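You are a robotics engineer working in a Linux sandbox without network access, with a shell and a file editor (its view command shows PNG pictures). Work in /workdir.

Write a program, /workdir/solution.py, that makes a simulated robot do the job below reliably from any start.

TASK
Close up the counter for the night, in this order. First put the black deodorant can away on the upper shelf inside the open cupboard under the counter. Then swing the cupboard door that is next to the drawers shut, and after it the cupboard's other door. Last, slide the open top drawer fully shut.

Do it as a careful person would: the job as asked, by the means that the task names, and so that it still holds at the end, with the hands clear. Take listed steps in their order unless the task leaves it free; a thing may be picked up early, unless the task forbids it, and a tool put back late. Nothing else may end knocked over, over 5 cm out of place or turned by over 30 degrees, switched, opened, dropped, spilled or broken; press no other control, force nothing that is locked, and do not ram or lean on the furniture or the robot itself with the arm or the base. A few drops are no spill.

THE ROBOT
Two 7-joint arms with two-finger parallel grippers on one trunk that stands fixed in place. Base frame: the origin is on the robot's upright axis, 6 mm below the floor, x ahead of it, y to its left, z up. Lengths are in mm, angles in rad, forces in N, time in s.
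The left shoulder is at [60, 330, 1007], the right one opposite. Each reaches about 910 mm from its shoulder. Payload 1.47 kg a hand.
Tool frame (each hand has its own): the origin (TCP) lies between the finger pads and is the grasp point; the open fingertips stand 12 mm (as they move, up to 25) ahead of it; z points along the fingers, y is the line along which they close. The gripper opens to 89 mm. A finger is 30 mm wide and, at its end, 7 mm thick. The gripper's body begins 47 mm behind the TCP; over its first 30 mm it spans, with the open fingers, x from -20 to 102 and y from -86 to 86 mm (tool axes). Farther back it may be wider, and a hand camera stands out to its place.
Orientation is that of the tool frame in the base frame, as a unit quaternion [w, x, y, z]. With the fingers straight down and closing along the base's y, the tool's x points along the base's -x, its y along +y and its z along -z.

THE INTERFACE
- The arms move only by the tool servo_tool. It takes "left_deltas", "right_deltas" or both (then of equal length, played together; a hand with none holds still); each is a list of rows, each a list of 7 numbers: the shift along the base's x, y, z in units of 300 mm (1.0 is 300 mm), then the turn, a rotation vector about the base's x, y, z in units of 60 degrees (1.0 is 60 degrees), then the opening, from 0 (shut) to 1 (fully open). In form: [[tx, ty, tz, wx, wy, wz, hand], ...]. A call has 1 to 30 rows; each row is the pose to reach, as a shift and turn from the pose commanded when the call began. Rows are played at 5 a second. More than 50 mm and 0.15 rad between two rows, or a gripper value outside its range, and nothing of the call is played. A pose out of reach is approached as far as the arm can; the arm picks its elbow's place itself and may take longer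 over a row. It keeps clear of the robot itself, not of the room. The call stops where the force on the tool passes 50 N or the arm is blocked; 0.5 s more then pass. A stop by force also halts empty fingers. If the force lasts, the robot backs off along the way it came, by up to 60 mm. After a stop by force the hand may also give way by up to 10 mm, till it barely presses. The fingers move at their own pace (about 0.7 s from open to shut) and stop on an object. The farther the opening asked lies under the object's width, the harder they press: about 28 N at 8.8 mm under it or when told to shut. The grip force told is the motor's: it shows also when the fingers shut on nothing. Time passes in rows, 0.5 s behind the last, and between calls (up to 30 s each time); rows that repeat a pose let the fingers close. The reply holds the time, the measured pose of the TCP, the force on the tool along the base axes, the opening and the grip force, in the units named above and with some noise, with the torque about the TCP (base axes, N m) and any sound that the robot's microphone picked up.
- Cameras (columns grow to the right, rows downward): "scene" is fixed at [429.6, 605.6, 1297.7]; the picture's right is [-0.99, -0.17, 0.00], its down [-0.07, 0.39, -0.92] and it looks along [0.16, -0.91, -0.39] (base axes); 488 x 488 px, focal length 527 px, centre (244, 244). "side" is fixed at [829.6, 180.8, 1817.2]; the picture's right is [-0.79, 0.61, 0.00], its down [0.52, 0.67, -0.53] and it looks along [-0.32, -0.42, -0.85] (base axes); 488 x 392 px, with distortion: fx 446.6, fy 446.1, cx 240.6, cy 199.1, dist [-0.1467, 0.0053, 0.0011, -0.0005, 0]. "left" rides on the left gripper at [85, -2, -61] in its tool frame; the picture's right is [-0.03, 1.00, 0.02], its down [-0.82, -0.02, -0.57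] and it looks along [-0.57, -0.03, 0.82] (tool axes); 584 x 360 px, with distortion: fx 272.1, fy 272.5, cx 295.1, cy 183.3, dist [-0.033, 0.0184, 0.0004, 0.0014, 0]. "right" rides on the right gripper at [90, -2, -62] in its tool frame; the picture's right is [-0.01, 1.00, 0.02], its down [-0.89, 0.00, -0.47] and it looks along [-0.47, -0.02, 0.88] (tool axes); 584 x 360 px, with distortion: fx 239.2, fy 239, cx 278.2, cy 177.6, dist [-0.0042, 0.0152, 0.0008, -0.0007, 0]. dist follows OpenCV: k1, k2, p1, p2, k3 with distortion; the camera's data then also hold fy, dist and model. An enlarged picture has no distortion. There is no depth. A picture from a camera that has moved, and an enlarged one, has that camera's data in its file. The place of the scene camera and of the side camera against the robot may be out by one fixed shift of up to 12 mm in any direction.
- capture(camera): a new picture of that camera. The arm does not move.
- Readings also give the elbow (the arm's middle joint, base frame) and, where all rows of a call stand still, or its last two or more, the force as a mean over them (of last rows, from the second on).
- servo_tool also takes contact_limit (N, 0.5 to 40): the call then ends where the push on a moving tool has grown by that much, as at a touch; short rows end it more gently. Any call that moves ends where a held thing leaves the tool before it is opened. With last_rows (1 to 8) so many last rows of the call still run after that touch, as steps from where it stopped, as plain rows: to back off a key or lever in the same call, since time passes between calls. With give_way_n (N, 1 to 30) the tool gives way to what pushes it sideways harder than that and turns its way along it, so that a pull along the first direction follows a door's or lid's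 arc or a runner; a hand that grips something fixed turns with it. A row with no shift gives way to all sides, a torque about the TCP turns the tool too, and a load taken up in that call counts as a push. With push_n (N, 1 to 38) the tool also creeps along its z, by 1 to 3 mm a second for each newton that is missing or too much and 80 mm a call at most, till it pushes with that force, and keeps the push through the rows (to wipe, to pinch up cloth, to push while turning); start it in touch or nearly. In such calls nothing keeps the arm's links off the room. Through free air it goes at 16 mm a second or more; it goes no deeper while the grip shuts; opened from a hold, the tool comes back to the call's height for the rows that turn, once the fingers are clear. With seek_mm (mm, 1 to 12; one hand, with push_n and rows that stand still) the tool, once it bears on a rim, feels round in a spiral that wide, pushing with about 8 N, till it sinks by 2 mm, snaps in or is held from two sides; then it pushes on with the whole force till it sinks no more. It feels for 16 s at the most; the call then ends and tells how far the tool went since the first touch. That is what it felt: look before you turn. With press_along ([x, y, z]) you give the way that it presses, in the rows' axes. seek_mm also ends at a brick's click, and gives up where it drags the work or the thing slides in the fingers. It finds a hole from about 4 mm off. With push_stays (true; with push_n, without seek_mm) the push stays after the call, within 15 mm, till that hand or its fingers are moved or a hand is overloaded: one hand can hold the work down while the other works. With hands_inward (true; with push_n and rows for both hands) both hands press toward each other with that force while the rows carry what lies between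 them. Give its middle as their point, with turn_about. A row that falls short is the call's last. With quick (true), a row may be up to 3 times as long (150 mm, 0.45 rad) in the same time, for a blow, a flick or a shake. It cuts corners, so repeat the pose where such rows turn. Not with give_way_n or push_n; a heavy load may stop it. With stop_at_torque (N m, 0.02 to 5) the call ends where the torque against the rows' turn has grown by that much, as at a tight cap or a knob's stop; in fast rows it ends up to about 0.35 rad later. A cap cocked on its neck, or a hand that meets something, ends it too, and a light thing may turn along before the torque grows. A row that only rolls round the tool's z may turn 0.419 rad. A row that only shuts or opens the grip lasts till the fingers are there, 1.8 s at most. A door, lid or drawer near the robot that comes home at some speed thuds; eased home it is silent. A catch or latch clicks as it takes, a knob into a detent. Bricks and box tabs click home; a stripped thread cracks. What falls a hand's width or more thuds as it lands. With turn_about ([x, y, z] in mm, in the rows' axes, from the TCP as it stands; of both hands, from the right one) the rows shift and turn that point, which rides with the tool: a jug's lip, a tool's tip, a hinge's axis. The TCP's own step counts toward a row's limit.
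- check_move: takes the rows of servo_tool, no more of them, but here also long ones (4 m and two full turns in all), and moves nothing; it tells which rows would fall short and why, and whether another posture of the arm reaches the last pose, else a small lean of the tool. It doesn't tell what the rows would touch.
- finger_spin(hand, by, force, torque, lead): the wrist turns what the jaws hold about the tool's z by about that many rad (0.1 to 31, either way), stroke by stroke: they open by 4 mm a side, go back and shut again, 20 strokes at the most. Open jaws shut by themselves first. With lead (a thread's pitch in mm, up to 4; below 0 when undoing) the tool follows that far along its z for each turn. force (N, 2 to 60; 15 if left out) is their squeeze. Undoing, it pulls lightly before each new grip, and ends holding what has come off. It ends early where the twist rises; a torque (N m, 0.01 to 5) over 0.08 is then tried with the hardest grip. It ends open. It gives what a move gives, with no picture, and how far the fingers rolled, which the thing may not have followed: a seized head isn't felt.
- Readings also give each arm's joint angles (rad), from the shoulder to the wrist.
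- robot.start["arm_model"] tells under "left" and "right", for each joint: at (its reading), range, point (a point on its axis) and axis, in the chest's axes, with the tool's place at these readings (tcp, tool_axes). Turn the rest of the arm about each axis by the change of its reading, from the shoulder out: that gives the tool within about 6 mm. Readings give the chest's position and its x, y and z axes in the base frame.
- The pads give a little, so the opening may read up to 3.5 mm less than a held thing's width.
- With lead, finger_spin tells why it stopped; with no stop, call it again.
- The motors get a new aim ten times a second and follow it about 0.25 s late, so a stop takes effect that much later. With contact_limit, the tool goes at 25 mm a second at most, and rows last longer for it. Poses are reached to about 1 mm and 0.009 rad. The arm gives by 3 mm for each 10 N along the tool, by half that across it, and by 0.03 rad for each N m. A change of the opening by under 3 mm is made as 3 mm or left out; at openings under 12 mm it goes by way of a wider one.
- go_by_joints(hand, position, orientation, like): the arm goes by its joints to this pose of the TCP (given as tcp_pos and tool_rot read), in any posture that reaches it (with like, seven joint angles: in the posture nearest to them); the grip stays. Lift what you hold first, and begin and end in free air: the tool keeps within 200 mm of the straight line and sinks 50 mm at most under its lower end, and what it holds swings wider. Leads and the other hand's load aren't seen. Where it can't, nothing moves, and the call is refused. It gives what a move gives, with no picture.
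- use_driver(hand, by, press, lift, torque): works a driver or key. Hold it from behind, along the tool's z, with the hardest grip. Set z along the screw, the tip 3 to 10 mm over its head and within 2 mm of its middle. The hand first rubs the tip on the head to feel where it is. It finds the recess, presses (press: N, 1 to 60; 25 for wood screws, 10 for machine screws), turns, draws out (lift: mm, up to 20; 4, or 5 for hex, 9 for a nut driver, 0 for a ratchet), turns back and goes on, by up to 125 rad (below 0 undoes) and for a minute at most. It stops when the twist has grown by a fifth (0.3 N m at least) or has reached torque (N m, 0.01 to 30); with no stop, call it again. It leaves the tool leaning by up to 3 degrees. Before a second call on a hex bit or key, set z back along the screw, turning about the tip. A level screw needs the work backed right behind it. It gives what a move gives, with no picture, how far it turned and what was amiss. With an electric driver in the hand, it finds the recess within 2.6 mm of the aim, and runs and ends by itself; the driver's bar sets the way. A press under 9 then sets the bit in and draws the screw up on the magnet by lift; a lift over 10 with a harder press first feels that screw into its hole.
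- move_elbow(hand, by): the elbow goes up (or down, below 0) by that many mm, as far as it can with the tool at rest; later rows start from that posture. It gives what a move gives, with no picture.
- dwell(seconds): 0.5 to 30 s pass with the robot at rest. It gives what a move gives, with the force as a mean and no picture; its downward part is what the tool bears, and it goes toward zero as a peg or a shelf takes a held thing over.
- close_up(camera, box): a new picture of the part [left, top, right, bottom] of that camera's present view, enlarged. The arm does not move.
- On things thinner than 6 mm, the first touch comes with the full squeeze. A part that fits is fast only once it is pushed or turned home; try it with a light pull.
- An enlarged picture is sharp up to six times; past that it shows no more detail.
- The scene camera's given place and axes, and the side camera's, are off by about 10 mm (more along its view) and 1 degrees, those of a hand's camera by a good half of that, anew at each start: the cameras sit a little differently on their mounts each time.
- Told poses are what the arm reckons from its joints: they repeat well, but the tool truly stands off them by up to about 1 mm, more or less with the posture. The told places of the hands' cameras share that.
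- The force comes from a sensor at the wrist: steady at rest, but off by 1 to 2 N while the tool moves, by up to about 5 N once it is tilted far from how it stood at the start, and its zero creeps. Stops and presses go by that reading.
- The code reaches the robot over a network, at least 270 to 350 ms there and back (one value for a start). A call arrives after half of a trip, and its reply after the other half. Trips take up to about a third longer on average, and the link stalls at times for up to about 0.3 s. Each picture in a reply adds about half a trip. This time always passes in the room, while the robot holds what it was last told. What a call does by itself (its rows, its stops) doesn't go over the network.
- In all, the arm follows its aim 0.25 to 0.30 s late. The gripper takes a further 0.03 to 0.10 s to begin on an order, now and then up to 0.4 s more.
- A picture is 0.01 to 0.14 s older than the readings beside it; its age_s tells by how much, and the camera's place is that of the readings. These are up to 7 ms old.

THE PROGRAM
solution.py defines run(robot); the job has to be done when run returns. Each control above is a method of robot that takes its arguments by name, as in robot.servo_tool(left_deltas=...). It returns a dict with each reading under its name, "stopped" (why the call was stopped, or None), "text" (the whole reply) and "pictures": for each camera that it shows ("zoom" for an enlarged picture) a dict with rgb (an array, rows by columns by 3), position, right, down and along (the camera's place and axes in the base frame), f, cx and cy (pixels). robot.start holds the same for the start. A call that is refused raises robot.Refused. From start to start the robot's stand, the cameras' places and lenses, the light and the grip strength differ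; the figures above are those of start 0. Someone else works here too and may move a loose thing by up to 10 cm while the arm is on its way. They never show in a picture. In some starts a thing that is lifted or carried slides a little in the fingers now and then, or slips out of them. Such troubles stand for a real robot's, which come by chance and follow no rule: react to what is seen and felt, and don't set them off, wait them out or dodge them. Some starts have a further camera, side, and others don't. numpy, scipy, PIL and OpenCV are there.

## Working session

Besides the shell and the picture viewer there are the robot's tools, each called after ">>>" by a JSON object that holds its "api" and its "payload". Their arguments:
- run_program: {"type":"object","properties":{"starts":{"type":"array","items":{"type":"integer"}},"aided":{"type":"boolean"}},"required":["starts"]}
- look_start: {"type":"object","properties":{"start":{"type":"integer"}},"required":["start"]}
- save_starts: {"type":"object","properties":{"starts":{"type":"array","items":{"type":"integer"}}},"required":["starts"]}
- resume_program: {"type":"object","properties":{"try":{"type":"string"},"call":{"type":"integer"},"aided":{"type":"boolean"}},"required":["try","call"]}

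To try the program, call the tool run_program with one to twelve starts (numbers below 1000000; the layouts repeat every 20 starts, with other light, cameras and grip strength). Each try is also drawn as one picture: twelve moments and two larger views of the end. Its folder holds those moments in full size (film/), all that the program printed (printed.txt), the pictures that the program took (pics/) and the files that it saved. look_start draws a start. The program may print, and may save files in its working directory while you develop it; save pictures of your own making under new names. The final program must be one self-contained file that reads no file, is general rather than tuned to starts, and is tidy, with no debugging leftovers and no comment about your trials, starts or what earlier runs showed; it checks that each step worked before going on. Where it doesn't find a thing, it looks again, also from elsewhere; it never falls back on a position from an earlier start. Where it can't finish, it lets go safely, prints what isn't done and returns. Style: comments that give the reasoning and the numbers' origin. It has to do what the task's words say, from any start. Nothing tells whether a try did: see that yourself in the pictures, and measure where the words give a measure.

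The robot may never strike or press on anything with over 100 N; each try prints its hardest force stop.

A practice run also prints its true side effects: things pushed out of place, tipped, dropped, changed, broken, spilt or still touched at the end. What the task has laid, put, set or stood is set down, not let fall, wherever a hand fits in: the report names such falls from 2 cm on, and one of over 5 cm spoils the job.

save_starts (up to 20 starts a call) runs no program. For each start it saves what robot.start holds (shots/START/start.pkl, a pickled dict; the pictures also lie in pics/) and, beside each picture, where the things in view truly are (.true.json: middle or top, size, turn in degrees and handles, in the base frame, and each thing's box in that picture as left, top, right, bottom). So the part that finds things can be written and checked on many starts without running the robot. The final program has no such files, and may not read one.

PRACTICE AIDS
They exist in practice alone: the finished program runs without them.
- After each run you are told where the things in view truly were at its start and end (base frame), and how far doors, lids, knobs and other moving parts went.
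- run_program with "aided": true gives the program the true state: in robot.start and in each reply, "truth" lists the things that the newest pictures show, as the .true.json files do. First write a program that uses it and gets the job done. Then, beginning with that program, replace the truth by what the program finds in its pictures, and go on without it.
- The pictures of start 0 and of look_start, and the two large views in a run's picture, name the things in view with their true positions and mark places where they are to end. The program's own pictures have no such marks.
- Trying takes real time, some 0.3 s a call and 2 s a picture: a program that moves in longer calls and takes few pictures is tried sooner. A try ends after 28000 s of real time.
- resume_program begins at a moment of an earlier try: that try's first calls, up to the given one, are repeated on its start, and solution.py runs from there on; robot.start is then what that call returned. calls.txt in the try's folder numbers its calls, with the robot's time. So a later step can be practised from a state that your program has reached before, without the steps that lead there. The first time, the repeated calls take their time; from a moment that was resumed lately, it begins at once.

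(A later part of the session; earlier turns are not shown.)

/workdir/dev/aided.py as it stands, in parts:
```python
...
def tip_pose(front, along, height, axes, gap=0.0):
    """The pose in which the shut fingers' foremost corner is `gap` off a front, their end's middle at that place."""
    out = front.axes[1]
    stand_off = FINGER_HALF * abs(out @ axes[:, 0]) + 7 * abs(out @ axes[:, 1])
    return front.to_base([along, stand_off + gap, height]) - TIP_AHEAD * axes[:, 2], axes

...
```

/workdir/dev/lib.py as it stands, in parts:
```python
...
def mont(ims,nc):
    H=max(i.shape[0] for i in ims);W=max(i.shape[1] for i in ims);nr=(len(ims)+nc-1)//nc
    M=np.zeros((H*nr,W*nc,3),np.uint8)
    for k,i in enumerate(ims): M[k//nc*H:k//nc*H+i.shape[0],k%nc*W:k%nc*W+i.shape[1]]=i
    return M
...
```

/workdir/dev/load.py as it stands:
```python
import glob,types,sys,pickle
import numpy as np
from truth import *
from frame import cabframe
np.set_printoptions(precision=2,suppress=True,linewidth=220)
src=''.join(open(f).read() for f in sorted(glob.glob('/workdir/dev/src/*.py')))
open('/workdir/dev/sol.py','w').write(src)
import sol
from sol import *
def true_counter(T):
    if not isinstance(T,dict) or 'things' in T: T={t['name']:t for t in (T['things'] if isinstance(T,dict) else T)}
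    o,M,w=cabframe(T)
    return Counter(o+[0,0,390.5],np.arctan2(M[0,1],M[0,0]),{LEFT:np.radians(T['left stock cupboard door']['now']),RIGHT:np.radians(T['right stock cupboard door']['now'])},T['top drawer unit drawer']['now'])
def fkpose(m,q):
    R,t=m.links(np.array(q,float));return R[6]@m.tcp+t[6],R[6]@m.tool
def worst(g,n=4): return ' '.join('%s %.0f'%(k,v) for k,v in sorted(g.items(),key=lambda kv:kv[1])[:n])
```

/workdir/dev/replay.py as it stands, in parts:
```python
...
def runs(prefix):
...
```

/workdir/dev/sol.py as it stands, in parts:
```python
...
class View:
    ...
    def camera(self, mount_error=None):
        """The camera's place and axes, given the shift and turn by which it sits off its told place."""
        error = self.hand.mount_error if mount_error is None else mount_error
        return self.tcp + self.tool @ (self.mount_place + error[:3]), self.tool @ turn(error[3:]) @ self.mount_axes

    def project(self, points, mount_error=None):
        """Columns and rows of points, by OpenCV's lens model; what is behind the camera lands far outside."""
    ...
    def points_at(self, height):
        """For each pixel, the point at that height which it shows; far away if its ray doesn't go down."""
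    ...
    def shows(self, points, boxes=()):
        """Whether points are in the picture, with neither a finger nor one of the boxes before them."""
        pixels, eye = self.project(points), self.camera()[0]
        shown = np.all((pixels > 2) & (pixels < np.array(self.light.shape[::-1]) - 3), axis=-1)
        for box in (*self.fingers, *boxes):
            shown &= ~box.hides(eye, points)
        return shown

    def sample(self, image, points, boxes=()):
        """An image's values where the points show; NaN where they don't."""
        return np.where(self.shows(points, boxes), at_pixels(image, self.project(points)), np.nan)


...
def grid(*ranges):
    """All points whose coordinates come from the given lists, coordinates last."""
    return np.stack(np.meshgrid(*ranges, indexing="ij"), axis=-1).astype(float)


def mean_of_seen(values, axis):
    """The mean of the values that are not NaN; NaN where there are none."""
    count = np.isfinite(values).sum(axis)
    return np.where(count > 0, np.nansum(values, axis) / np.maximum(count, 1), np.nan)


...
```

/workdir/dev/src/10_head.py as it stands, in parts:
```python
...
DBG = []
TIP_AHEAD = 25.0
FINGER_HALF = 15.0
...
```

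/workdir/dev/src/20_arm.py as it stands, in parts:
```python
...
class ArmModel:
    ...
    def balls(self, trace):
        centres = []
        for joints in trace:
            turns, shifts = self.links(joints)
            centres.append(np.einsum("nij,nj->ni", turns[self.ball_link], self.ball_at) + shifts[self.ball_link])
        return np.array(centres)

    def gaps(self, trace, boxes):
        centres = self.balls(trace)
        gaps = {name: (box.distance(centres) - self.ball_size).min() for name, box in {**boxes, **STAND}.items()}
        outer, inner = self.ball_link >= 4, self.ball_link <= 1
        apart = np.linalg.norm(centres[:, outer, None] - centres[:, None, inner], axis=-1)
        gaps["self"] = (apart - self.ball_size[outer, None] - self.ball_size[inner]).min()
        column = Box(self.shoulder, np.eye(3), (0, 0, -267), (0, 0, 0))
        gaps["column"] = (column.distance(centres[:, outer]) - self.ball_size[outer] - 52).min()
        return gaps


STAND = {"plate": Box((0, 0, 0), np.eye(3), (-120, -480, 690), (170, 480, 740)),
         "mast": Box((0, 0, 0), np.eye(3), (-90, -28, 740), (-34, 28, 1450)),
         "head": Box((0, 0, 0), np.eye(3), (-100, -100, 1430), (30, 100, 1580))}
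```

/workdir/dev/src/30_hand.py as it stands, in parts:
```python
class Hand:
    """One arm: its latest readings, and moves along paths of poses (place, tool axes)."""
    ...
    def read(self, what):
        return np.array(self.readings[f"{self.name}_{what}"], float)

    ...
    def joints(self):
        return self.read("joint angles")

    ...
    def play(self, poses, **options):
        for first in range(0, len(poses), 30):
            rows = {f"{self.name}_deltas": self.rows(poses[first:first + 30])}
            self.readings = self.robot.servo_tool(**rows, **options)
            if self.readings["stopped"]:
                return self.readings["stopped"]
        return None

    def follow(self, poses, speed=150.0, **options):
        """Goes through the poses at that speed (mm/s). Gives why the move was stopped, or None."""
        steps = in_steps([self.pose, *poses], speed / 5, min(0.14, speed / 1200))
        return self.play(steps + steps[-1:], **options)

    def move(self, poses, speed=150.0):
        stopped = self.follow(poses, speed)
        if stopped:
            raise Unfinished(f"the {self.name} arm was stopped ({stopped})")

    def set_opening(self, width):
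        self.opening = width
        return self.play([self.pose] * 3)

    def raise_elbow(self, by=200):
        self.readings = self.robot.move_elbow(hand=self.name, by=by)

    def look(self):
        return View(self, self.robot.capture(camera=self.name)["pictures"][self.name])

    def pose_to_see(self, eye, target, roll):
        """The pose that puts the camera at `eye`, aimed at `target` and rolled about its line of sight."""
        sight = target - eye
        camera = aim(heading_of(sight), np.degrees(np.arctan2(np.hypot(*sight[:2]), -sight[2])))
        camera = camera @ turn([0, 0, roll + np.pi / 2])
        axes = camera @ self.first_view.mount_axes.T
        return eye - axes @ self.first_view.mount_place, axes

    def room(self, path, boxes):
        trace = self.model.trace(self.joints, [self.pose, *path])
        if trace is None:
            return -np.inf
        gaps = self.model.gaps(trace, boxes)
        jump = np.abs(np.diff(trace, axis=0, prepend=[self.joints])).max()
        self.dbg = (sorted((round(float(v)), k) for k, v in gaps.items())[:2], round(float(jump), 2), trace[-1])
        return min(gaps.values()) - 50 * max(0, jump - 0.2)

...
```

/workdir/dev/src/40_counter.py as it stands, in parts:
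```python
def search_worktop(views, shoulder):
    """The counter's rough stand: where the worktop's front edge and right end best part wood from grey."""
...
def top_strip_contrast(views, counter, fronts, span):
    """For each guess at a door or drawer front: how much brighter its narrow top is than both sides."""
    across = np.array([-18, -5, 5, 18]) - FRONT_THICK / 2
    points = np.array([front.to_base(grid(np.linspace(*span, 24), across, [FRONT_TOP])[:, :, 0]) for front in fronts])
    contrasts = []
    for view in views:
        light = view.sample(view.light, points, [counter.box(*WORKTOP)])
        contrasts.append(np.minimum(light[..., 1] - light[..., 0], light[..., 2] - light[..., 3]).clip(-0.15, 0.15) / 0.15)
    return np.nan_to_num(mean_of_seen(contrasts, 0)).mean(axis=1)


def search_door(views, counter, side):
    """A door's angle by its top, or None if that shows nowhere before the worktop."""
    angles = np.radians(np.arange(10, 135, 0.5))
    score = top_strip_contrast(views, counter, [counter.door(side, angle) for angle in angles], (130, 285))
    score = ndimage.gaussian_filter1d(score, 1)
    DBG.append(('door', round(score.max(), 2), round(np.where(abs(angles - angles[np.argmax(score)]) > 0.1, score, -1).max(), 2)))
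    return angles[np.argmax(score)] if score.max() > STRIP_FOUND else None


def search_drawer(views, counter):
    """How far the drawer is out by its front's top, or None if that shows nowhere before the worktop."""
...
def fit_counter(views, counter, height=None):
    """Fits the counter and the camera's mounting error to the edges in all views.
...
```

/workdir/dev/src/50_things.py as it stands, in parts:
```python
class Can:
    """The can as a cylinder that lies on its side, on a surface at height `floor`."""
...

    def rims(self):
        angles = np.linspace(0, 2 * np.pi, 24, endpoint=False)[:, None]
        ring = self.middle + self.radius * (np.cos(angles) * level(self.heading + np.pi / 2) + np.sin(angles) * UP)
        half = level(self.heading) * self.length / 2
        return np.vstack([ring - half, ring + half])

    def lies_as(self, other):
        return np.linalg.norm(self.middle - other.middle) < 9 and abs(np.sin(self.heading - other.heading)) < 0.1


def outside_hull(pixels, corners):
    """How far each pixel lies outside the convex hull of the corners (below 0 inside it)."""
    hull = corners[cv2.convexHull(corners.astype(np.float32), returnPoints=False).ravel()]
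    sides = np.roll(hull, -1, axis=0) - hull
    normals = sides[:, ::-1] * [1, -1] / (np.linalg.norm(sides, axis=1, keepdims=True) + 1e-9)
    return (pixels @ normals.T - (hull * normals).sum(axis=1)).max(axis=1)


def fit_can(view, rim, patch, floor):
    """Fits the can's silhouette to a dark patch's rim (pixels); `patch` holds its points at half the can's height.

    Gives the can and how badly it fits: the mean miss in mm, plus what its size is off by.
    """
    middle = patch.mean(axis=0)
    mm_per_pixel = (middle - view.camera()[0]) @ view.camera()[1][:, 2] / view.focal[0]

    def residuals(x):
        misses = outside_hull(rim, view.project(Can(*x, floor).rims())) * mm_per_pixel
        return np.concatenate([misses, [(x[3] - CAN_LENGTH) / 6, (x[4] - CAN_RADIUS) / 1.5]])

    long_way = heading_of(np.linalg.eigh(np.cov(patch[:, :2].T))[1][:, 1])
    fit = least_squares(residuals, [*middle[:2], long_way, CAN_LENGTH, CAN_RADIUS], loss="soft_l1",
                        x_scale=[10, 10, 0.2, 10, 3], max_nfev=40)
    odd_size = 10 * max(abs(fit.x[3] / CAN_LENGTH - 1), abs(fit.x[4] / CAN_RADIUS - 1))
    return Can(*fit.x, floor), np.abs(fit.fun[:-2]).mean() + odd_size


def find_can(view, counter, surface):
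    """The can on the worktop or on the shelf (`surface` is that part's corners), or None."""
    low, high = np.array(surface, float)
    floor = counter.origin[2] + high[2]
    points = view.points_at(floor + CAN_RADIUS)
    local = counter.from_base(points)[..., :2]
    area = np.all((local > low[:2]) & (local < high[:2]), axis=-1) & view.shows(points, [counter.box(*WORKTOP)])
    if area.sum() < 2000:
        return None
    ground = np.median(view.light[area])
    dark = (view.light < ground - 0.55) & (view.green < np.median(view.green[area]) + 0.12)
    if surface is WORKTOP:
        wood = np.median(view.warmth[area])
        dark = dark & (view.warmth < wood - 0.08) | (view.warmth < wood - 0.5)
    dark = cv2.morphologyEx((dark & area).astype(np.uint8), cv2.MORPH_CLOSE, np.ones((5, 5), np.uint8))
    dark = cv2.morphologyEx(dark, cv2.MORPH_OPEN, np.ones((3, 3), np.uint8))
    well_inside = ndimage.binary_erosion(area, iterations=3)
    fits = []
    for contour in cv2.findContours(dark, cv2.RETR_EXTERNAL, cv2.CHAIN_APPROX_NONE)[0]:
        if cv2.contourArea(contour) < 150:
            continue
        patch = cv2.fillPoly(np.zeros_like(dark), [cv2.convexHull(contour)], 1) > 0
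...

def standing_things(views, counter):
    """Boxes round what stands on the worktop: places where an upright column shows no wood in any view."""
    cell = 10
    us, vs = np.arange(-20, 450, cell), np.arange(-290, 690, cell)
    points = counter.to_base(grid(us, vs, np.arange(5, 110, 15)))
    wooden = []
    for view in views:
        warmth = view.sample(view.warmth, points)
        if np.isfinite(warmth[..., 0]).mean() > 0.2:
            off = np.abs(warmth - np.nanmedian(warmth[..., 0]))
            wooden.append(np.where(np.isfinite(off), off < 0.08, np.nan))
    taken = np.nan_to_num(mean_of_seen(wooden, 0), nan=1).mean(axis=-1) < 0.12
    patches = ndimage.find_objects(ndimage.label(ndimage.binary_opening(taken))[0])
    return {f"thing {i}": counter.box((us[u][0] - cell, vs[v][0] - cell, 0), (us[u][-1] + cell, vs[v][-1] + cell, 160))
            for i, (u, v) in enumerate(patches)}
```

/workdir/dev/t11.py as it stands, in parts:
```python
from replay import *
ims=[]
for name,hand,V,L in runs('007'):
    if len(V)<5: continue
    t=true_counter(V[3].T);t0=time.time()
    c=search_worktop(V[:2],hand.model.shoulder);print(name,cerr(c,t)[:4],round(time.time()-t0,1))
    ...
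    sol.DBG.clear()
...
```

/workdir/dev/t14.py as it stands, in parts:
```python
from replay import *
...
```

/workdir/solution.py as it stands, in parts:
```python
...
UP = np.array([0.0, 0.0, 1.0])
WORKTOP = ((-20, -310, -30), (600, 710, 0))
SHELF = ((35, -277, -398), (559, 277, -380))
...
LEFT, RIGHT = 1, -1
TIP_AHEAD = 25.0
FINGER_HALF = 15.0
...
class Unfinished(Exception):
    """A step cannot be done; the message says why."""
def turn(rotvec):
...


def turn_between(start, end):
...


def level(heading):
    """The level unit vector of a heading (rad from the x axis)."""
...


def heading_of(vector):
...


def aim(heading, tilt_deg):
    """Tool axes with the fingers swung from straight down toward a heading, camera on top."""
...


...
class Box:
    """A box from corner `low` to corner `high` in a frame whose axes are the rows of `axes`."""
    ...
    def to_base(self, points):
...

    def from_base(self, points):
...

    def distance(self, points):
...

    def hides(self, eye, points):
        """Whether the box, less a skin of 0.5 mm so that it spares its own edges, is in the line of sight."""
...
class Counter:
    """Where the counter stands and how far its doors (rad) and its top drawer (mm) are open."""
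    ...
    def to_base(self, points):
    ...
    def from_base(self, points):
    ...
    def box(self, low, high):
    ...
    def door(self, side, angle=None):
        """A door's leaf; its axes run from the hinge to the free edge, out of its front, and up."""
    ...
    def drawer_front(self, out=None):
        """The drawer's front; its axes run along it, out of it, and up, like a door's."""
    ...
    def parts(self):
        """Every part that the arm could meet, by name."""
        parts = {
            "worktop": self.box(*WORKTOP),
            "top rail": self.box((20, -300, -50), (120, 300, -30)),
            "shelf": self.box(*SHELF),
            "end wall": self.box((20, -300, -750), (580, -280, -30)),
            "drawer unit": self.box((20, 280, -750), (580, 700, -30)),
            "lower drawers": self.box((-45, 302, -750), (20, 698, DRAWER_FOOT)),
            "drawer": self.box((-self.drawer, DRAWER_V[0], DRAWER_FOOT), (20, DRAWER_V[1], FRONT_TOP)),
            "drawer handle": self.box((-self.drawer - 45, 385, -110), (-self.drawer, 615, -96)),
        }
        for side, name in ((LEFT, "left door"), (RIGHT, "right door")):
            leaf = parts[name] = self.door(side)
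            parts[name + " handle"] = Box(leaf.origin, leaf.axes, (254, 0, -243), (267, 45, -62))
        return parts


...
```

```bash
cd /workdir/dev && sed -i 's/^TIP_AHEAD = 25.0/CAN_LENGTH, CAN_RADIUS = 123.0, 23.3\n&/' src/10_head.py && python3 t14.py
```

```text
005_start5 [ 0.7 -4.   0.8 -0.2  0.3 -0.4  0.5] ['deodorant can', 'deodorant cap']
   0 [ 10.9  -5.6  -1.7   0.7 -23.9  -2. ] [('can', [2.4])] 0.17
   1 [  8.3  -4.3  -0.   -0.2 -26.6  -0.4] [('can', [3.5])] 0.14
   2 None [('can', [3.7])] 0.14
   3 [  7.6  -6.2  -0.3   0.5 -22.7  -0.6] [('can', [2.6])] 0.13
   4 [-785.8   -6.1   -0.4    1.    -3.5   -0.7] [('can', [0.0])] 0.15
   5 [ 1.3 -1.9 -0.4 -0.1 -5.  -0.7] [('can', [0.6])] 0.14
   6 [-2.4  0.   1.  -0.9 -1.8  0.7] [('can', [1.5])] 0.14
   7 [ 0.5 -0.8 -0.  -0.2 -3.5 -0.4] [('can', [0.3])] 0.14
   12 [ 0.6 -0.7 -1.1 -0.2  3.9 -1.4] [('can', [1.6])]
   13 [  55.3 -174.5   -0.2  -80.2   -3.6   -0.5] [('can', [0.9, 2.5, 9.1])]
[([90.0, -240.0], [270.0, -110.0]), ([120.0, 70.0], [170.0, 110.0]), ([120.0, 480.0], [280.0, 670.0])] [ 143.39 -179.26   72.5 ]
007_start40 [-1.  -0.4  0.5 -0.  -0.1 -0.4  0.4] ['deodorant can', 'deodorant cap']
   0 None [('can', [18.5])] 0.14
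   1 [ 11.6  -0.8  -0.4   0.1 -24.9  -0.9] [('can', [3.2])] 0.13
   2 None [('can', [7.4, 13.9])] 0.15
   3 None [('can', [4.5])] 0.14
   4 [-0.1  0.5 -0.5 -0.2 -3.7 -0.9] [('can', [1.0])] 0.14
[([90.0, -300.0], [260.0, -130.0]), ([120.0, 480.0], [230.0, 670.0])] [ 144.26 -192.62   72.5 ]
007_start44 [ 2.4  6.8 -8.9  0.8 -0.  -0.   0.9] ['deodorant can', 'deodorant cap']
   0 None [('can', [])] 0.12
   1 None [('can', [19.3])] 0.13
   2 None [('can', [7.2, 8.9])] 0.15
   3 None [('can', [4.0])] 0.13
   4 [  4.3   5.1 -10.9   0.3  -4.8  -1. ] [('can', [1.0])] 0.13
[([120.0, -300.0], [360.0, -140.0]), ([120.0, 510.0], [170.0, 560.0]), ([170.0, 500.0], [220.0, 560.0]), ([210.0, 580.0], [270.0, 640.0])] [ 182.79 -213.61   72.5 ]
007_start47 [-1.5 -3.6  7.8 -0.3 -0.1 -0.4  0.3] ['deodorant can', 'deodorant cap']
   0 [ 11.8  -5.2   6.7   0.  -21.6  -1. ] [('can', [2.6])] 0.13
   1 [ 11.5  -1.7   6.6  -0.2 -20.6  -1.2] [('can', [2.8])] 0.13
   2 None [('can', [7.0, 7.9])] 0.16
   3 [-17.8  41.5   6.   83.   -0.6  -1.8] [('can', [2.1])] 0.13
   4 [-2.3 -3.3  6.7 -0.4 -4.4 -1.1] [('can', [1.1])] 0.12
[([60.0, -220.0], [230.0, -110.0])] [ 122.7  -167.89   72.5 ]
007_start48 [ 2.4 -0.5 -6.4  0.   0.2 -0.2  0.8] ['deodorant can', 'deodorant cap']
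   0 [ 10.   -0.9  -8.4   0.1 -20.7  -2.5] [('can', [2.3])] 0.12
   1 [  7.5  -2.5  -6.4  -0.4 -21.1  -0.4] [('can', [2.7])] 0.12
   2 [ -1.   -2.5  -5.4   1.7 -20.5   0.5] [('can', [2.8])] 0.12
   3 [ 11.5  -1.2  -7.    0.9 -26.8  -1. ] [('can', [3.0])] 0.13
   4 [ 4.7 -0.1 -6.8 -0.2 -4.2 -0.9] [('can', [0.7])] 0.12
[([70.0, -210.0], [250.0, -70.0]), ([110.0, 70.0], [150.0, 110.0]), ([140.0, 490.0], [180.0, 530.0]), ([140.0, 530.0], [240.0, 620.0]), ([210.0, 590.0], [260.0, 640.0])] [ 124.29 -140.09   72.5 ]
007_start55 [-1.6  2.7 -1.   0.5  0.  -0.7  0.9] ['deodorant can', 'deodorant cap']
   0 [  4.2   3.2  -1.7   1.4 -24.1  -1.2] [('can', [3.5])] 0.13
   1 [  4.    7.   -3.2  -0.3 -16.9  -2.7] [('can', [3.0])] 0.13
   2 None [('can', [7.3])] 0.13
   3 None [('can', [4.3])] 0.13
   4 [ 0.6  3.4 -1.7 -0.  -4.  -1.2] [('can', [1.3])] 0.13
[([120.0, 470.0], [180.0, 540.0]), ([130.0, 540.0], [280.0, 690.0]), ([170.0, -170.0], [350.0, -40.0])] [ 226.18 -129.09   72.5 ]
```

```bash
cd /workdir/dev && cat > t15.py <<'E'
from replay import *
ims=[]
for name,hand,V,L in runs('00[57]'):
    if len(V)<5: continue
    t=true_counter(V[3].T)
    for i in ([1,6,12,13] if len(V)>12 else [1,4] if name[-2:] in('44','47') else []):
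        v=V[i];p=v.project(np.array(v.T['deodorant can']['centre']));r=45 if i==1 else 160 if i in(6,12) else 110
        cr=lambda a:cv2.resize(cv2.getRectSubPix(a,(2*r,2*r),tuple(p.tolist())),(200,200),interpolation=cv2.INTER_NEAREST)
        cm=lambda a:cv2.applyColorMap(np.clip(a,0,255).astype(np.uint8),cv2.COLORMAP_TURBO)
        l,w=cr(v.light),cr(v.warmth)
        ims+=[cr(np.ascontiguousarray(v.rgb[...,::-1]).astype(np.uint8)),cm((l-np.median(l))*128+220),cm((w-np.median(w))*300+170)]
cv2.imwrite('/workdir/out/a.png',lib.mont(ims,6))
E
python3 t15.py
```

```text
(no output)
```

View /workdir/out/a.png

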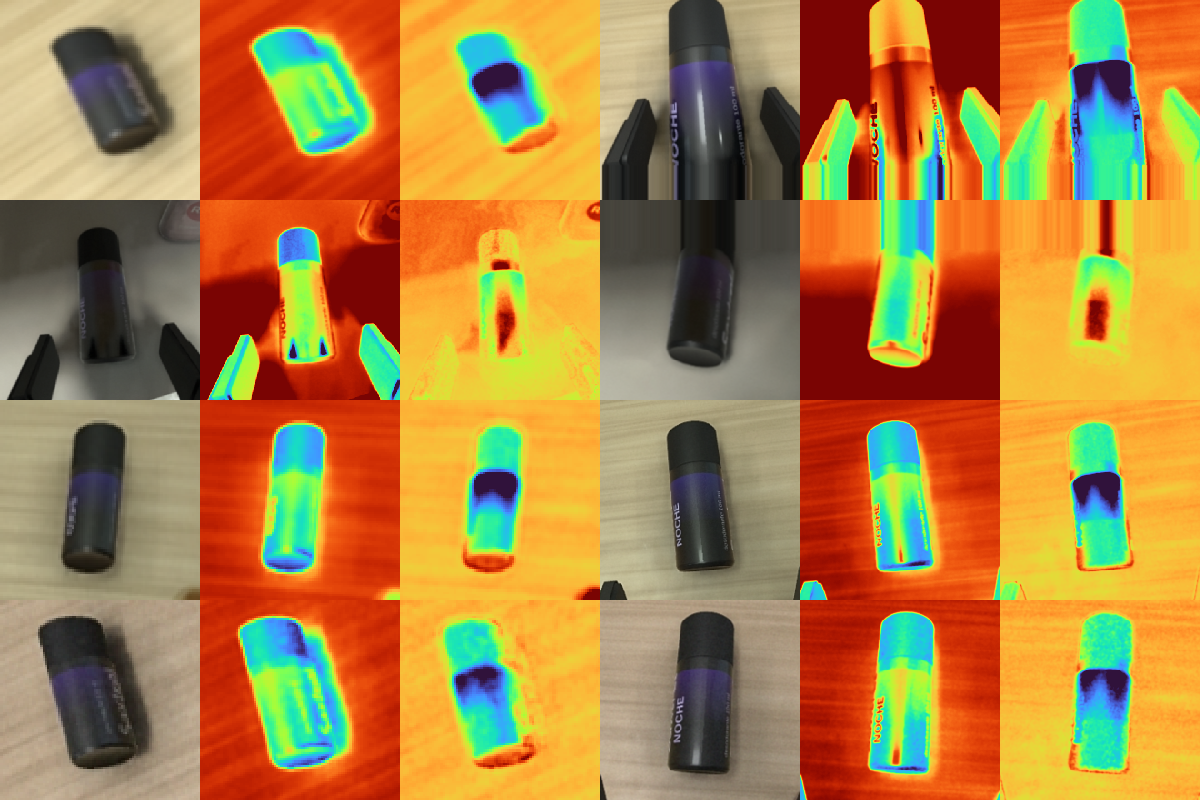

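```bash
cd /workdir/dev && python3 - <<'E'
p='/workdir/dev/src/50_things.py';s=open(p).read()
a=s.index('def fit_can');b=s.index('def standing_things')
s=s[:a]+'''def fit_can(view, rim, patch, floor):
    """Fits the can's silhouette to a dark patch's rim (pixels); `patch` holds its points at half the can's height.

    Gives the can and how badly it fits: the mean miss in mm, plus what its size is off by.
    """
    middle = patch.mean(axis=0)
    eye, axes = view.camera()
    mm_per_pixel = (middle - eye) @ axes[:, 2] / view.focal[0]

    def residuals(x):
        misses = outside_hull(rim, view.project(Can(*x, floor).rims())) * mm_per_pixel
        return np.concatenate([misses, [(x[3] - CAN_LENGTH) / 6, (x[4] - CAN_RADIUS) / 1.5]])

    long_way = heading_of(np.linalg.eigh(np.cov(patch[:, :2].T))[1][:, 1])
    fit = least_squares(residuals, [*middle[:2], long_way, CAN_LENGTH, CAN_RADIUS], loss="soft_l1",
                        x_scale=[10, 10, 0.2, 10, 3], max_nfev=25)
    odd_size = max(6 * abs(fit.x[3] / CAN_LENGTH - 1), 10 * abs(fit.x[4] / CAN_RADIUS - 1))
    return Can(*fit.x, floor), np.abs(fit.fun[:-2]).mean() + odd_size


def patches_of(mask):
    """The convex hulls of a mask's larger patches, each as a mask; print and highlights are closed over first."""
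    mask = cv2.morphologyEx(mask.astype(np.uint8), cv2.MORPH_CLOSE, np.ones((5, 5), np.uint8))
    mask = cv2.morphologyEx(mask, cv2.MORPH_OPEN, np.ones((3, 3), np.uint8))
    contours = cv2.findContours(mask, cv2.RETR_EXTERNAL, cv2.CHAIN_APPROX_SIMPLE)[0]
    return [cv2.fillPoly(np.zeros_like(mask), [cv2.convexHull(contour)], 1) > 0
            for contour in contours if cv2.contourArea(contour) > 150]


def find_can(view, counter, surface, least_shown=0.75):
    """The can on the worktop or on the shelf (`surface` is that part's corners), or None."""
    low, high = np.array(surface, float)
    floor = counter.origin[2] + high[2]
    points = view.points_at(floor + CAN_RADIUS)
    local = counter.from_base(points)[..., :2]
    area = np.all((local > low[:2]) & (local < high[:2]), axis=-1) & view.shows(points, [counter.box(*WORKTOP)])
    if area.sum() < 2000:
        return None
    light, warmth, green = (image - np.median(image[area]) for image in (view.light, view.warmth, view.green))
    if surface is WORKTOP:
        masks = [(light < -0.55) & (warmth < limit) & (green < 0.12) | (warmth < -0.5) for limit in (-0.08, 0.3)]
    else:
        masks = [light < limit for limit in (-0.3, -0.45, -0.6, -0.8, -1.0)]
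    well_inside = ndimage.binary_erosion(area, iterations=3)
    fits = []
    for patch in (patch for mask in masks for patch in patches_of(mask & area)):
        rim = np.argwhere(patch & ~ndimage.binary_erosion(patch) & well_inside)[:, ::-1].astype(float)
        if len(rim) > 40:
            can, misfit = fit_can(view, rim, points[patch], floor)
            if view.shows(np.linspace(*can.ends(), 20)).mean() >= least_shown:
                fits.append((can, misfit))
    DBG.append(('can', sorted(round(float(f[1]), 1) for f in fits)))
    can, misfit = min(fits, key=lambda fit: fit[1], default=(None, np.inf))
    return can if misfit < 4 else None


def standing_things(views, counter):
    """Boxes round what stands on the worktop: places where an upright column shows no wood in any view."""
    cell = 10
    us, vs = np.arange(-20, 450, cell), np.arange(-290, 690, cell)
    points = counter.to_base(grid(us, vs, np.arange(5, 110, 15)))
    bare = []
    for view in views:
        light, warmth = view.sample(view.light, points), view.sample(view.warmth, points)
        if np.isfinite(warmth[..., 0]).mean() > 0.2:
            wood = np.abs(warmth - np.nanmedian(warmth[..., 0])) < 0.08
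            black = light < np.nanmedian(light[..., 0]) - 0.7
            bare.append(np.where(np.isfinite(warmth), wood | black, np.nan))
    taken = np.nan_to_num(mean_of_seen(bare, 0), nan=1).mean(axis=-1) < 0.12
    patches = ndimage.find_objects(ndimage.label(ndimage.binary_opening(taken))[0])
    return [counter.box((us[u][0], vs[v][0], 0), (us[u][-1], vs[v][-1], 160)) for u, v in patches]


def shelf_clutter(view, counter):
    """The places (u, v) on the front half of the shelf that something stands on or hides."""
    points = grid(np.arange(45, 300, 5), np.arange(-255, 256, 5), [SHELF[1][2]]).reshape(-1, 3)
    taken = np.zeros(len(points), bool)
    for image, least in ((view.light, 0.03), (view.green, 0.012), (view.warmth, 0.025)):
        slope = view.sample(ndimage.gaussian_gradient_magnitude(image, 1.5), counter.to_base(points),
                            [counter.box(*WORKTOP)])
        taken |= ~(slope < max(least, 4 * np.nanmedian(slope)))
    return points[taken, :2]
'''
s=s.replace('''    def rims(self):''','''    def ends(self):
        return self.middle + np.outer([-0.5, 0.5], level(self.heading)) * self.length

    def rims(self):''').replace('''        ring = self.middle + self.radius * (np.cos(angles) * level(self.heading + np.pi / 2) + np.sin(angles) * UP)
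        half = level(self.heading) * self.length / 2
        return np.vstack([ring - half, ring + half])''','''        ring = self.radius * (np.cos(angles) * level(self.heading + np.pi / 2) + np.sin(angles) * UP)
        return np.vstack([end + ring for end in self.ends()])''')
open(p,'w').write(s)

p='/workdir/dev/src/40_counter.py';s=open(p).read()
a=s.index('    contrasts = []');b=s.index('def search_door')
s=s[:a]+'''    light = np.array([view.sample(view.light, points, [counter.box(*WORKTOP)]) for view in views])
    steps = np.nan_to_num(mean_of_seen(np.tanh((light[..., [1, 2]] - light[..., [0, 3]]) / 0.08), 0)).mean(axis=1)
    return (2 * steps.min(axis=1) + steps.max(axis=1)) / 3


'''+s[b:]
open(p,'w').write(s)

p='/workdir/dev/src/20_arm.py';s=open(p).read()
a=s.index('    def gaps(self');b=s.index('STAND = {')
s=s[:a]+'''    def gaps(self, trace, boxes, loose=()):
        centres = self.balls(trace)
        gaps = {name: (box.distance(centres) - self.ball_size).min() for name, box in {**boxes, **STAND}.items()}
        outer, inner = self.ball_link >= 4, self.ball_link <= 1
        apart = np.linalg.norm(centres[:, outer, None] - centres[:, None, inner], axis=-1)
        gaps["self"] = (apart - self.ball_size[outer, None] - self.ball_size[inner]).min()
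        column = Box(self.shoulder, np.eye(3), (0, 0, -267), (0, 0, 0))
        gaps["column"] = (column.distance(centres[:, outer]) - self.ball_size[outer] - 52).min()
        gap = min([(box.distance(centres) - self.ball_size).min() for box in loose], default=np.inf)
        gaps["loose"] = max(gap, 9 + gap / 10)
        return gaps


'''+s[b:]
open(p,'w').write(s)

p='/workdir/dev/src/30_hand.py';s=open(p).read()
a=s.index('    def room(self')
s=s[:a]+'''    def room(self, path, boxes, loose):
        trace = self.model.trace(self.joints, [self.pose, *path])
        if trace is None:
            return -np.inf
        gaps = self.model.gaps(trace, boxes, loose)
        jump = np.abs(np.diff(trace, axis=0, prepend=[self.joints])).max()
        self.dbg = (min((round(float(min(v, 999))), k) for k, v in gaps.items()), round(float(jump), 2))  # DEBUG
        return min(gaps.values()) - 50 * max(0, jump - 0.2)

    def best_path(self, paths, boxes, loose=(), enough=30):
        best, most = None, 0.0
        dbg = None  # DEBUG
        for i, path in enumerate(paths):
            room = self.room(path, boxes, loose)
            if room > most:
                best, most = path, room
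                dbg = (i, self.dbg)  # DEBUG
            if most >= enough:
                break
        DBG.append(('path', round(most), dbg))
        return best
'''
open(p,'w').write(s)
E
cat > src/60_job.py <<'E'


GRIP_TILT, GRIP_FROM_END, GRIP_HEIGHT, GRIP_OPENING = 40, 45.0, 30.0, 78.0
TOUCH_HEIGHT = 21.5
PLACE_DEPTH = 110.0
PUSH_TILT, PUSH_HEIGHT, PUSH_RADIUS = 45, -88.0, 212.0
DOOR_NAMES = {LEFT: "left door", RIGHT: "right door"}


def grip_pose(can, heading):
    floor = can.middle[2] - can.radius
    place = can.middle - level(heading) * (can.length / 2 - GRIP_FROM_END)
    return np.array([*place[:2], floor + GRIP_HEIGHT]), aim(heading, GRIP_TILT)


def drawn_back(pose, back, up=0.0):
    """A pose moved back along its fingers, and up."""
    return pose[0] - back * pose[1][:, 2] + up * UP, pose[1]


def tip_pose(front, along, height, axes, gap=0.0):
    """The pose in which the shut fingers' foremost corner is `gap` off a front, their end's middle at that place."""
    out = front.axes[1]
    stand_off = FINGER_HALF * abs(out @ axes[:, 0]) + 7 * abs(out @ axes[:, 1])
    return front.to_base([along, stand_off + gap, height]) - TIP_AHEAD * axes[:, 2], axes


def park_left_arm(robot):
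    left = Hand(robot, "left")
    spot = left.model.shoulder + 300 * level(0.25) + 310 * UP
    paths = ([drawn_back(left.pose, 40), (spot, aim(np.pi + roll, 0))] for roll in (0.5, 0, 1, -0.5, 1.5, -1))
    path = left.best_path(paths, {})
    if path is None:
        raise Unfinished("the left arm has no way to the side")
    left.move(path, 200)


class Job:
    def __init__(self, robot):
        self.robot = robot
        self.hand = Hand(robot, "right")
        self.shoulder = self.hand.model.shoulder
        self.views = []
        self.counter = None
        self.things = []
        self.clutter = None

    def facing(self):
        return heading_of(self.counter.to_base([0, 50, 0]) - self.shoulder)

    def aloft(self, heading, out, up, tilt):
        return self.shoulder + out * level(heading) + up * UP, aim(heading, tilt)

    def plan(self, paths, touching=None, enough=30):
        parts = {name: box for name, box in self.counter.parts().items() if name not in (touching, f"{touching} handle")}
        return self.hand.best_path(paths, parts, self.things, enough)

    def go_aloft(self, heading, out, up, tilt):
        """Swings the hand round the shoulder to a pose high over the counter."""
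        now = heading_of(self.hand.pose[0] - self.shoulder)
        headings = np.linspace(now, heading, 2 + int(abs(heading - now) / 0.6))[1:]
        self.hand.move([self.aloft(each, out, up, tilt) for each in headings], 200)

    def look_over(self, heading):
        self.go_aloft(heading, 320, 310, 45)
        return self.hand.look()

    def look_at_front(self, swing=0.0):
        self.go_aloft(self.facing() + swing, 300, 170, 35)
        return self.hand.look()

    def get_ready(self, swings=(0.0,)):
        for swing in swings:
            self.go_aloft(self.facing() + swing, 330, 150, 15)
            self.hand.raise_elbow()
        self.go_aloft(self.facing(), 330, 150, 15)

    def find_counter(self):
        hand = self.hand
        hand.opening = 0
        place, axes = hand.pose
        rolls = -np.sign(hand.joints[6]) * np.linspace(0, np.pi, 11)
        if hand.play([(place, axes @ turn([0, 0, roll])) for roll in rolls]):
            raise Unfinished("the hand could not be turned")
        self.go_aloft(0, 320, 150, 20)
        hand.raise_elbow()
        for headings in ((0.3, -0.45), (-1.1, 0.9)):
            self.views += [self.look_over(heading) for heading in headings]
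            self.counter, agreeing = fit_counter(self.views, search_worktop(self.views, self.shoulder))
            DBG.append(('fit', round(agreeing, 2), self.counter))
            if agreeing > 0.6:
                return
        raise Unfinished("the counter was not found")

    def look_inside(self):
        at = self.counter.to_base
        path = self.plan([self.hand.pose_to_see(at([-230, v, z]), at([270, 0, -380]), np.radians(roll))]
                         for z in (130, 170) for roll in (-130, 130, -100, 100) for v in (40, -20, 100))
        if path is None:
            raise Unfinished("there is no room to look into the cupboard")
        self.hand.move(path, 170)
        return self.hand.look()

    def survey(self):
        park_left_arm(self.robot)
        self.find_counter()
        self.views.append(self.look_at_front(0.25))
        for swing in (-0.35, -0.8, 0.7):
            self.views.append(self.look_at_front(swing))
            counter, _ = fit_counter(self.views, self.counter)
            doors = {side: search_door(self.views, counter, side) for side in (LEFT, RIGHT)}
            drawer = search_drawer(self.views, counter)
            if None not in (*doors.values(), drawer):
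                break
        if None in doors.values():
            raise Unfinished("the cupboard's doors were not seen open")
        self.counter = Counter(counter.origin, counter.yaw, doors, drawer or 40.0)
        self.get_ready()
        inside = self.look_inside()
        self.views.append(inside)
        self.counter, _ = fit_counter(self.views, self.counter)
        DBG.append(('fit', round(_, 2), self.counter))
        self.things = standing_things(self.views, self.counter)
        self.clutter = shelf_clutter(inside, self.counter)
        self.get_ready()

    def locate_can(self):
        self.hand.opening = 0
        for swing in (0.0, 0.6, -0.6, 0.0):
            can = find_can(self.look_over(self.facing() + swing), self.counter, WORKTOP)
            if can is not None:
                return can
        raise Unfinished("the can is not to be seen on the worktop")

    def holds_can(self):
        return abs(self.hand.width - 2 * CAN_RADIUS) < 9

    def hover_over(self, can):
        hand = self.hand
        for _ in range(6):
            headings = sorted((can.heading, can.heading + np.pi), key=lambda h: -np.cos(h - self.facing()))
            grips = [grip_pose(can, heading) for heading in headings]
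            path = self.plan([drawn_back(grip, 90, 30), grip] for grip in grips)
            if path is None:
                raise Unfinished("the can lies where the hand cannot take it")
            hand.opening = GRIP_OPENING
            hand.move(path[:1])
            seen = find_can(hand.look(), self.counter, WORKTOP)
            if seen is None or seen.lies_as(can):
                return seen
            can = seen
        return None

    def grip(self, can):
        hand = self.hand
        flipped = level(can.heading) @ hand.pose[1][:, 2] < 0
        place, axes = grip_pose(can, can.heading + np.pi * flipped)
        if hand.follow([drawn_back((place, axes), 50, 12), (place + 12 * UP, axes)], 25, contact_limit=5):
            return False
        seen = find_can(hand.look(), self.counter, WORKTOP, least_shown=0.3)
        if seen is None or not seen.lies_as(can):
            return False
        if not hand.follow([(place - 30 * UP, axes)], 10, contact_limit=4):
            return False
        height = hand.pose[0][2] - TOUCH_HEIGHT
        hand.move([(np.array([*place[:2], height + GRIP_HEIGHT]), axes)], 40)
        hand.set_opening(0)
        if self.holds_can():
            self.counter, _ = fit_counter(self.views, self.counter, height)
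            DBG.append(('fit', round(_, 2), self.counter))
        return self.holds_can()

    def pick_up(self):
        hand = self.hand
        can = self.locate_can()
        self.get_ready((-0.1, 0.5))
        can = self.hover_over(can)
        if can is None:
            return False
        if not self.grip(can):
            hand.set_opening(GRIP_OPENING)
            hand.move([drawn_back(hand.pose, 60, 60)], 80)
            return False
        stopped = hand.follow([drawn_back(hand.pose, 0, 70)], 80)
        hand.look()  # DEBUG
        return not stopped and self.holds_can()

    def free_lanes(self):
        lanes = np.array([90, 60, 120, 30, 0, -30, 150, -60, -90, -120, -150])
        bed = grid(np.linspace(0, CAN_LENGTH, 7) + PLACE_DEPTH - GRIP_FROM_END, lanes)
        gaps = np.linalg.norm(bed[..., None, :] - self.clutter, axis=-1).min(axis=(0, 2), initial=np.inf)
        DBG.append(('lanes', gaps.round().tolist()))
        if gaps.max() < 60:
            raise Unfinished("there is no free place on the upper shelf")
        return lanes[gaps >= min(120, gaps.max() - 10)][:3]

    def way_in(self, lane, lean, side, heading):
        at, inward = self.counter.to_base, self.counter.yaw + lean
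        rest = SHELF[1][2] + GRIP_HEIGHT
        return [(at([-100, side, -260]), aim(heading, 15)),
                (at([-15, (side + lane) / 2, -290]), aim((heading + inward) / 2, GRIP_TILT - 11)),
                (at([PLACE_DEPTH, lane, rest + 35]), aim(inward, GRIP_TILT)),
                (at([PLACE_DEPTH, lane, rest]), aim(inward, GRIP_TILT))]

    def way_down_and_in(self, lane, shift, twist):
        at = self.counter.to_base
        u, v, _ = self.counter.from_base(self.shoulder)
        side = np.interp(-190, [u, PLACE_DEPTH], [v, lane]) + shift
        heading = heading_of(at([-190, side, 0]) - self.shoulder) + twist
        return [(at([-190, side, 100]), aim(heading, 0)), (at([-190, side, -80]), aim(heading, -10)),
                (at([-175, side, -190]), aim(heading, -7)), *self.way_in(lane, 0, side, heading)]

    def carry_in(self):
        hand, lanes = self.hand, self.free_lanes()
        path = self.plan(self.way_down_and_in(lane, shift, twist)
                         for lane in lanes for shift in (0, 40, -40) for twist in (0, 0.26, -0.26))
        if path is None:
            raise Unfinished("there is no room for the arm before the cupboard")
        passed = []
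        for pose in path[:-1]:
            stopped = hand.follow([pose], 110)
            hand.look()  # DEBUG
            if stopped or not self.holds_can():
                hand.move(passed[::-1] or [drawn_back(hand.pose, 0, 30)], 110)
                if self.holds_can():
                    raise Unfinished(f"the arm was stopped on its way to the shelf ({stopped})")
                return False
            passed.append(pose)
        touched = hand.follow([drawn_back(path[-1], 0, -20)], 12, contact_limit=4)
        DBG.append(('set down', touched, self.counter.from_base(hand.pose[0]).round(1).tolist()))
        hand.set_opening(GRIP_OPENING)
        hand.move([drawn_back(hand.pose, 55)], 50)
        can = find_can(hand.look(), self.counter, SHELF, 0.6)
        DBG.append(('on shelf', can and self.counter.from_base(can.middle).round(1).tolist()))
        hand.move(passed[-2::-1], 130)
        return True

    def put_can_away(self):
        self.survey()
        for _ in range(6):
            if self.pick_up() and self.carry_in():
                return
        raise Unfinished("the can did not stay in the fingers")

    def press_home(self, home):
        hand, inward = self.hand, self.counter.axes[0]
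        for force in (15, 36):
            hand.follow([(home[0] - 15 * inward, home[1])], 25, contact_limit=force)
            stopped = hand.follow([(home[0] + (10 + force / 3) * inward, home[1])], 10, contact_limit=force)
            short = (home[0] - hand.pose[0]) @ inward
            DBG.append(('press', force, bool(stopped), round(short, 1)))
            if not stopped or short < 5:
                break
        hand.move([(hand.pose[0] - 45 * inward + 15 * UP, home[1])], 80)
        hand.look()  # DEBUG
        hand.move([(hand.pose[0] - 30 * inward + 190 * UP, aim(self.facing(), 22))])
        return bool(stopped) and short < 8

    def door_sweep(self, side, lean, twist, end_twist):
        counter = self.counter
        first_axes = turn(np.cross(lean @ counter.axes, UP)) @ aim(counter.yaw + twist, 0)
        last_axes = aim(counter.yaw + end_twist, PUSH_TILT)
        first_radius = np.clip(counter.drawer + 75, PUSH_RADIUS, 275) if side == LEFT else PUSH_RADIUS
        path = []
        for angle in np.linspace(np.degrees(counter.doors[side]) + 6, 0, 21):
            axes = turn(turn_between(first_axes, last_axes) * np.interp(angle, [15, 90], [1, 0])) @ first_axes
            radius = np.interp(angle, [50, 75], [PUSH_RADIUS, first_radius])
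            height = np.interp(angle, [25, 50], [PUSH_HEIGHT, -52])
            path.append(tip_pose(counter.door(side, np.radians(angle)), radius, height, axes))
        return [drawn_back(path[0], 0, 150), drawn_back(path[0], 0, 35), *path]

    def shut_door(self, side):
        hand, name = self.hand, DOOR_NAMES[side]
        hand.opening = 0
        for _ in range(3):
            self.get_ready()
            leans = np.array([(0, 0, 0), (0.26, 0, 0), (0, -0.35 * side, 0), (-0.25, -0.25 * side, 0)])
            path = self.plan((self.door_sweep(side, lean, twist * side, end_twist * side)
                              for lean in leans for twist in (0, 0.8) for end_twist in (0, 0.3)), name, 22)
            if path is None:
                raise Unfinished(f"there is no room to swing the {name}")
            hand.move(path[:2])
            if hand.follow(path[2:3], 25, contact_limit=5) or hand.follow(path[3:-1], 100):
                hand.move([drawn_back(hand.pose, 40), drawn_back(hand.pose, 40, 130)], 100)
                felt_shut = False
            else:
                felt_shut = self.press_home(path[-1])
            self.get_ready()
            views = [self.look_at_front(swing * side) for swing in (-0.1, 0.4)]
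            angle = search_door(views, self.counter, side)
            if felt_shut and angle is None:
                self.counter.doors[side] = 0.0
                return
            self.counter.doors[side] = angle or self.counter.doors[side]
        raise Unfinished(f"the {name} did not go shut")

    def drawer_push(self, twist, first_tilt):
        counter = self.counter
        first = tip_pose(counter.drawer_front(), 45, -66, aim(counter.yaw + twist, first_tilt), gap=25)
        near, home = (tip_pose(counter.drawer_front(out), 45, PUSH_HEIGHT, aim(counter.yaw + twist, PUSH_TILT + 5))
                      for out in (30, 0))
        return [drawn_back(first, 0, 170), drawn_back(first, 0, 50), first, near, home]

    def shut_drawer(self):
        hand = self.hand
        for _ in range(3):
            self.get_ready()
            path = self.plan((self.drawer_push(twist, tilt) for twist in (0.3, 0.6) for tilt in (25, 40)), "drawer", 22)
            if path is None:
                raise Unfinished("there is no room to push the drawer")
            hand.move(path[:2])
            if hand.follow(path[2:3], 25, contact_limit=5) or hand.follow(path[3:4], 70):
                hand.move([drawn_back(hand.pose, 40), drawn_back(hand.pose, 40, 130)], 100)
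                felt_shut = False
            else:
                felt_shut = self.press_home(path[-1])
            self.get_ready()
            out = search_drawer([self.look_at_front(swing) for swing in (0.3, 0.7)], self.counter)
            if felt_shut and out is None:
                self.counter.drawer = 0.0
                return
            self.counter.drawer = out or self.counter.drawer
        raise Unfinished("the drawer did not go shut")


def run(robot):
    job = Job(robot)
    steps = [("put the can on the upper shelf", job.put_can_away),
             ("shut the door next to the drawers", lambda: job.shut_door(LEFT)),
             ("shut the other door", lambda: job.shut_door(RIGHT)),
             ("shut the top drawer", job.shut_drawer)]
    for index, (_, step) in enumerate(steps):
        try:
            step()
        except (Unfinished, robot.Refused) as trouble:
            print(f"Stopped: {trouble}. Not done: {'; '.join(name for name, _ in steps[index:])}.")
            return
    print("Done: the can is on the upper shelf, and both doors and the drawer are shut.")
E
cat > wrap.py <<'E'


import pickle as _pk, copy as _copy
class _Log:
    def __init__(s, robot):
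        s._r = robot; s.start = robot.start; s.Refused = robot.Refused; s._log = [('start', {}, robot.start)]; s._dbg = []
    def _flush(s):
        for d in DBG: s._dbg.append((len(s._log) - 1, tuple(dict(vars(x), doors=dict(x.doors)) if isinstance(x, Counter) else x for x in d)))
        DBG.clear()
    def __getattr__(s, n):
        def f(**k):
            s._flush(); r = getattr(s._r, n)(**k); s._log.append((n, k, r)); return r
        return f
_run = run
def run(robot):
    r = _Log(robot)
    try: _run(r)
    finally: r._flush(); _pk.dump(r._log, open('log.pkl', 'wb')); _pk.dump(r._dbg, open('dbg.pkl', 'wb'))
E
cat > build.sh <<'E'
cd /workdir/dev && cat src/*.py wrap.py > ../solution.py && python3 -m py_compile ../solution.py
E
sh build.sh; python3 t14.py | cut -c1-150 | head -24; python3 t11.py | sed 's/np.float64//g' | grep door
```

```text
005_start5 [ 0.7 -4.   0.8 -0.2  0.3 -0.4  0.5] ['deodorant can', 'deodorant cap']
   0 [ 1.3 -4.9 -0.6  0.2 -3.1 -1. ] [('can', [0.8, 1.8])] 0.16
   1 [  8.3  -4.3  -0.   -0.2 -26.6  -0.4] [('can', [2.7, 3.9])] 0.15
   2 [ 15.8  -5.5  -0.5   0.5 -34.   -0.9] [('can', [2.7, 2.7])] 0.15
   3 [-0.5 -7.4  1.8  0.9 -7.9  1.5] [('can', [1.9, 2.0])] 0.14
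   4 None [('can', [])] 0.16
   5 [ 1.3 -1.9 -0.4 -0.1 -5.  -0.7] [('can', [0.5, 0.6])] 0.15
   6 [-2.4  0.   1.  -0.9 -1.8  0.7] [('can', [1.5])] 0.16
   7 [ 0.5 -0.8 -0.  -0.2 -3.5 -0.4] [('can', [0.3, 0.4])] 0.15
   12 [ 0.1 -0.5 -0.6 -0.3  3.1 -0.9] [('can', [1.2, 1.4, 2.4, 3.6, 4.7, 20.9])]
   13 [11.3 -3.8 -1.3 -1.3 -3.4 -1.6] [('can', [1.0, 1.0, 5.0, 18.0])]
   [-2.6  0.4  1.6 -0.  -1.  -0.5  2. ] [('door', (0.91), (0.24)), ('door', (0.56), (0.5)), ('drawer', (0.99), (0.35))]
   [  3.3   5.8 -10.4   0.8   0.    0.    2.2] [('door', (0.91), (0.21)), ('door', (0.98), (0.09)), ('drawer', (0.99), (0.27))]
   [-0.5 -3.5  5.7 -0.1  0.5 -0.5  0. ] [('door', (0.99), (0.24)), ('door', (0.62), (0.19)), ('drawer', (0.99), (0.48))]
   [ 3.4 -1.4 -7.8  0.   0.3 -0.7  0.1] [('door', (1.0), (0.33)), ('door', (0.84), (0.1)), ('drawer', (1.0), (0.35))]
   [ -0.8   2.2  -2.1   0.6  -0.5 -92.3   2. ] [('door', (0.96), (0.27)), ('door', (0.28), (0.18)), ('drawer', (1.0), (0.4))]Traceback (most recent call last):
  File "/workdir/dev/t14.py", line 11, in <module>
    print([(b.low[:2].tolist(),b.high[:2].tolist()) for b in standing_things(V[:4],c).values()],t.from_base(np.array(V[3].T['measuring jug']['centre'])))
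                                                             ^^^^^^^^^^^^^^^^^^^^^^^^^^^^^^^
AttributeError: 'list' object has no attribute 'values'
```

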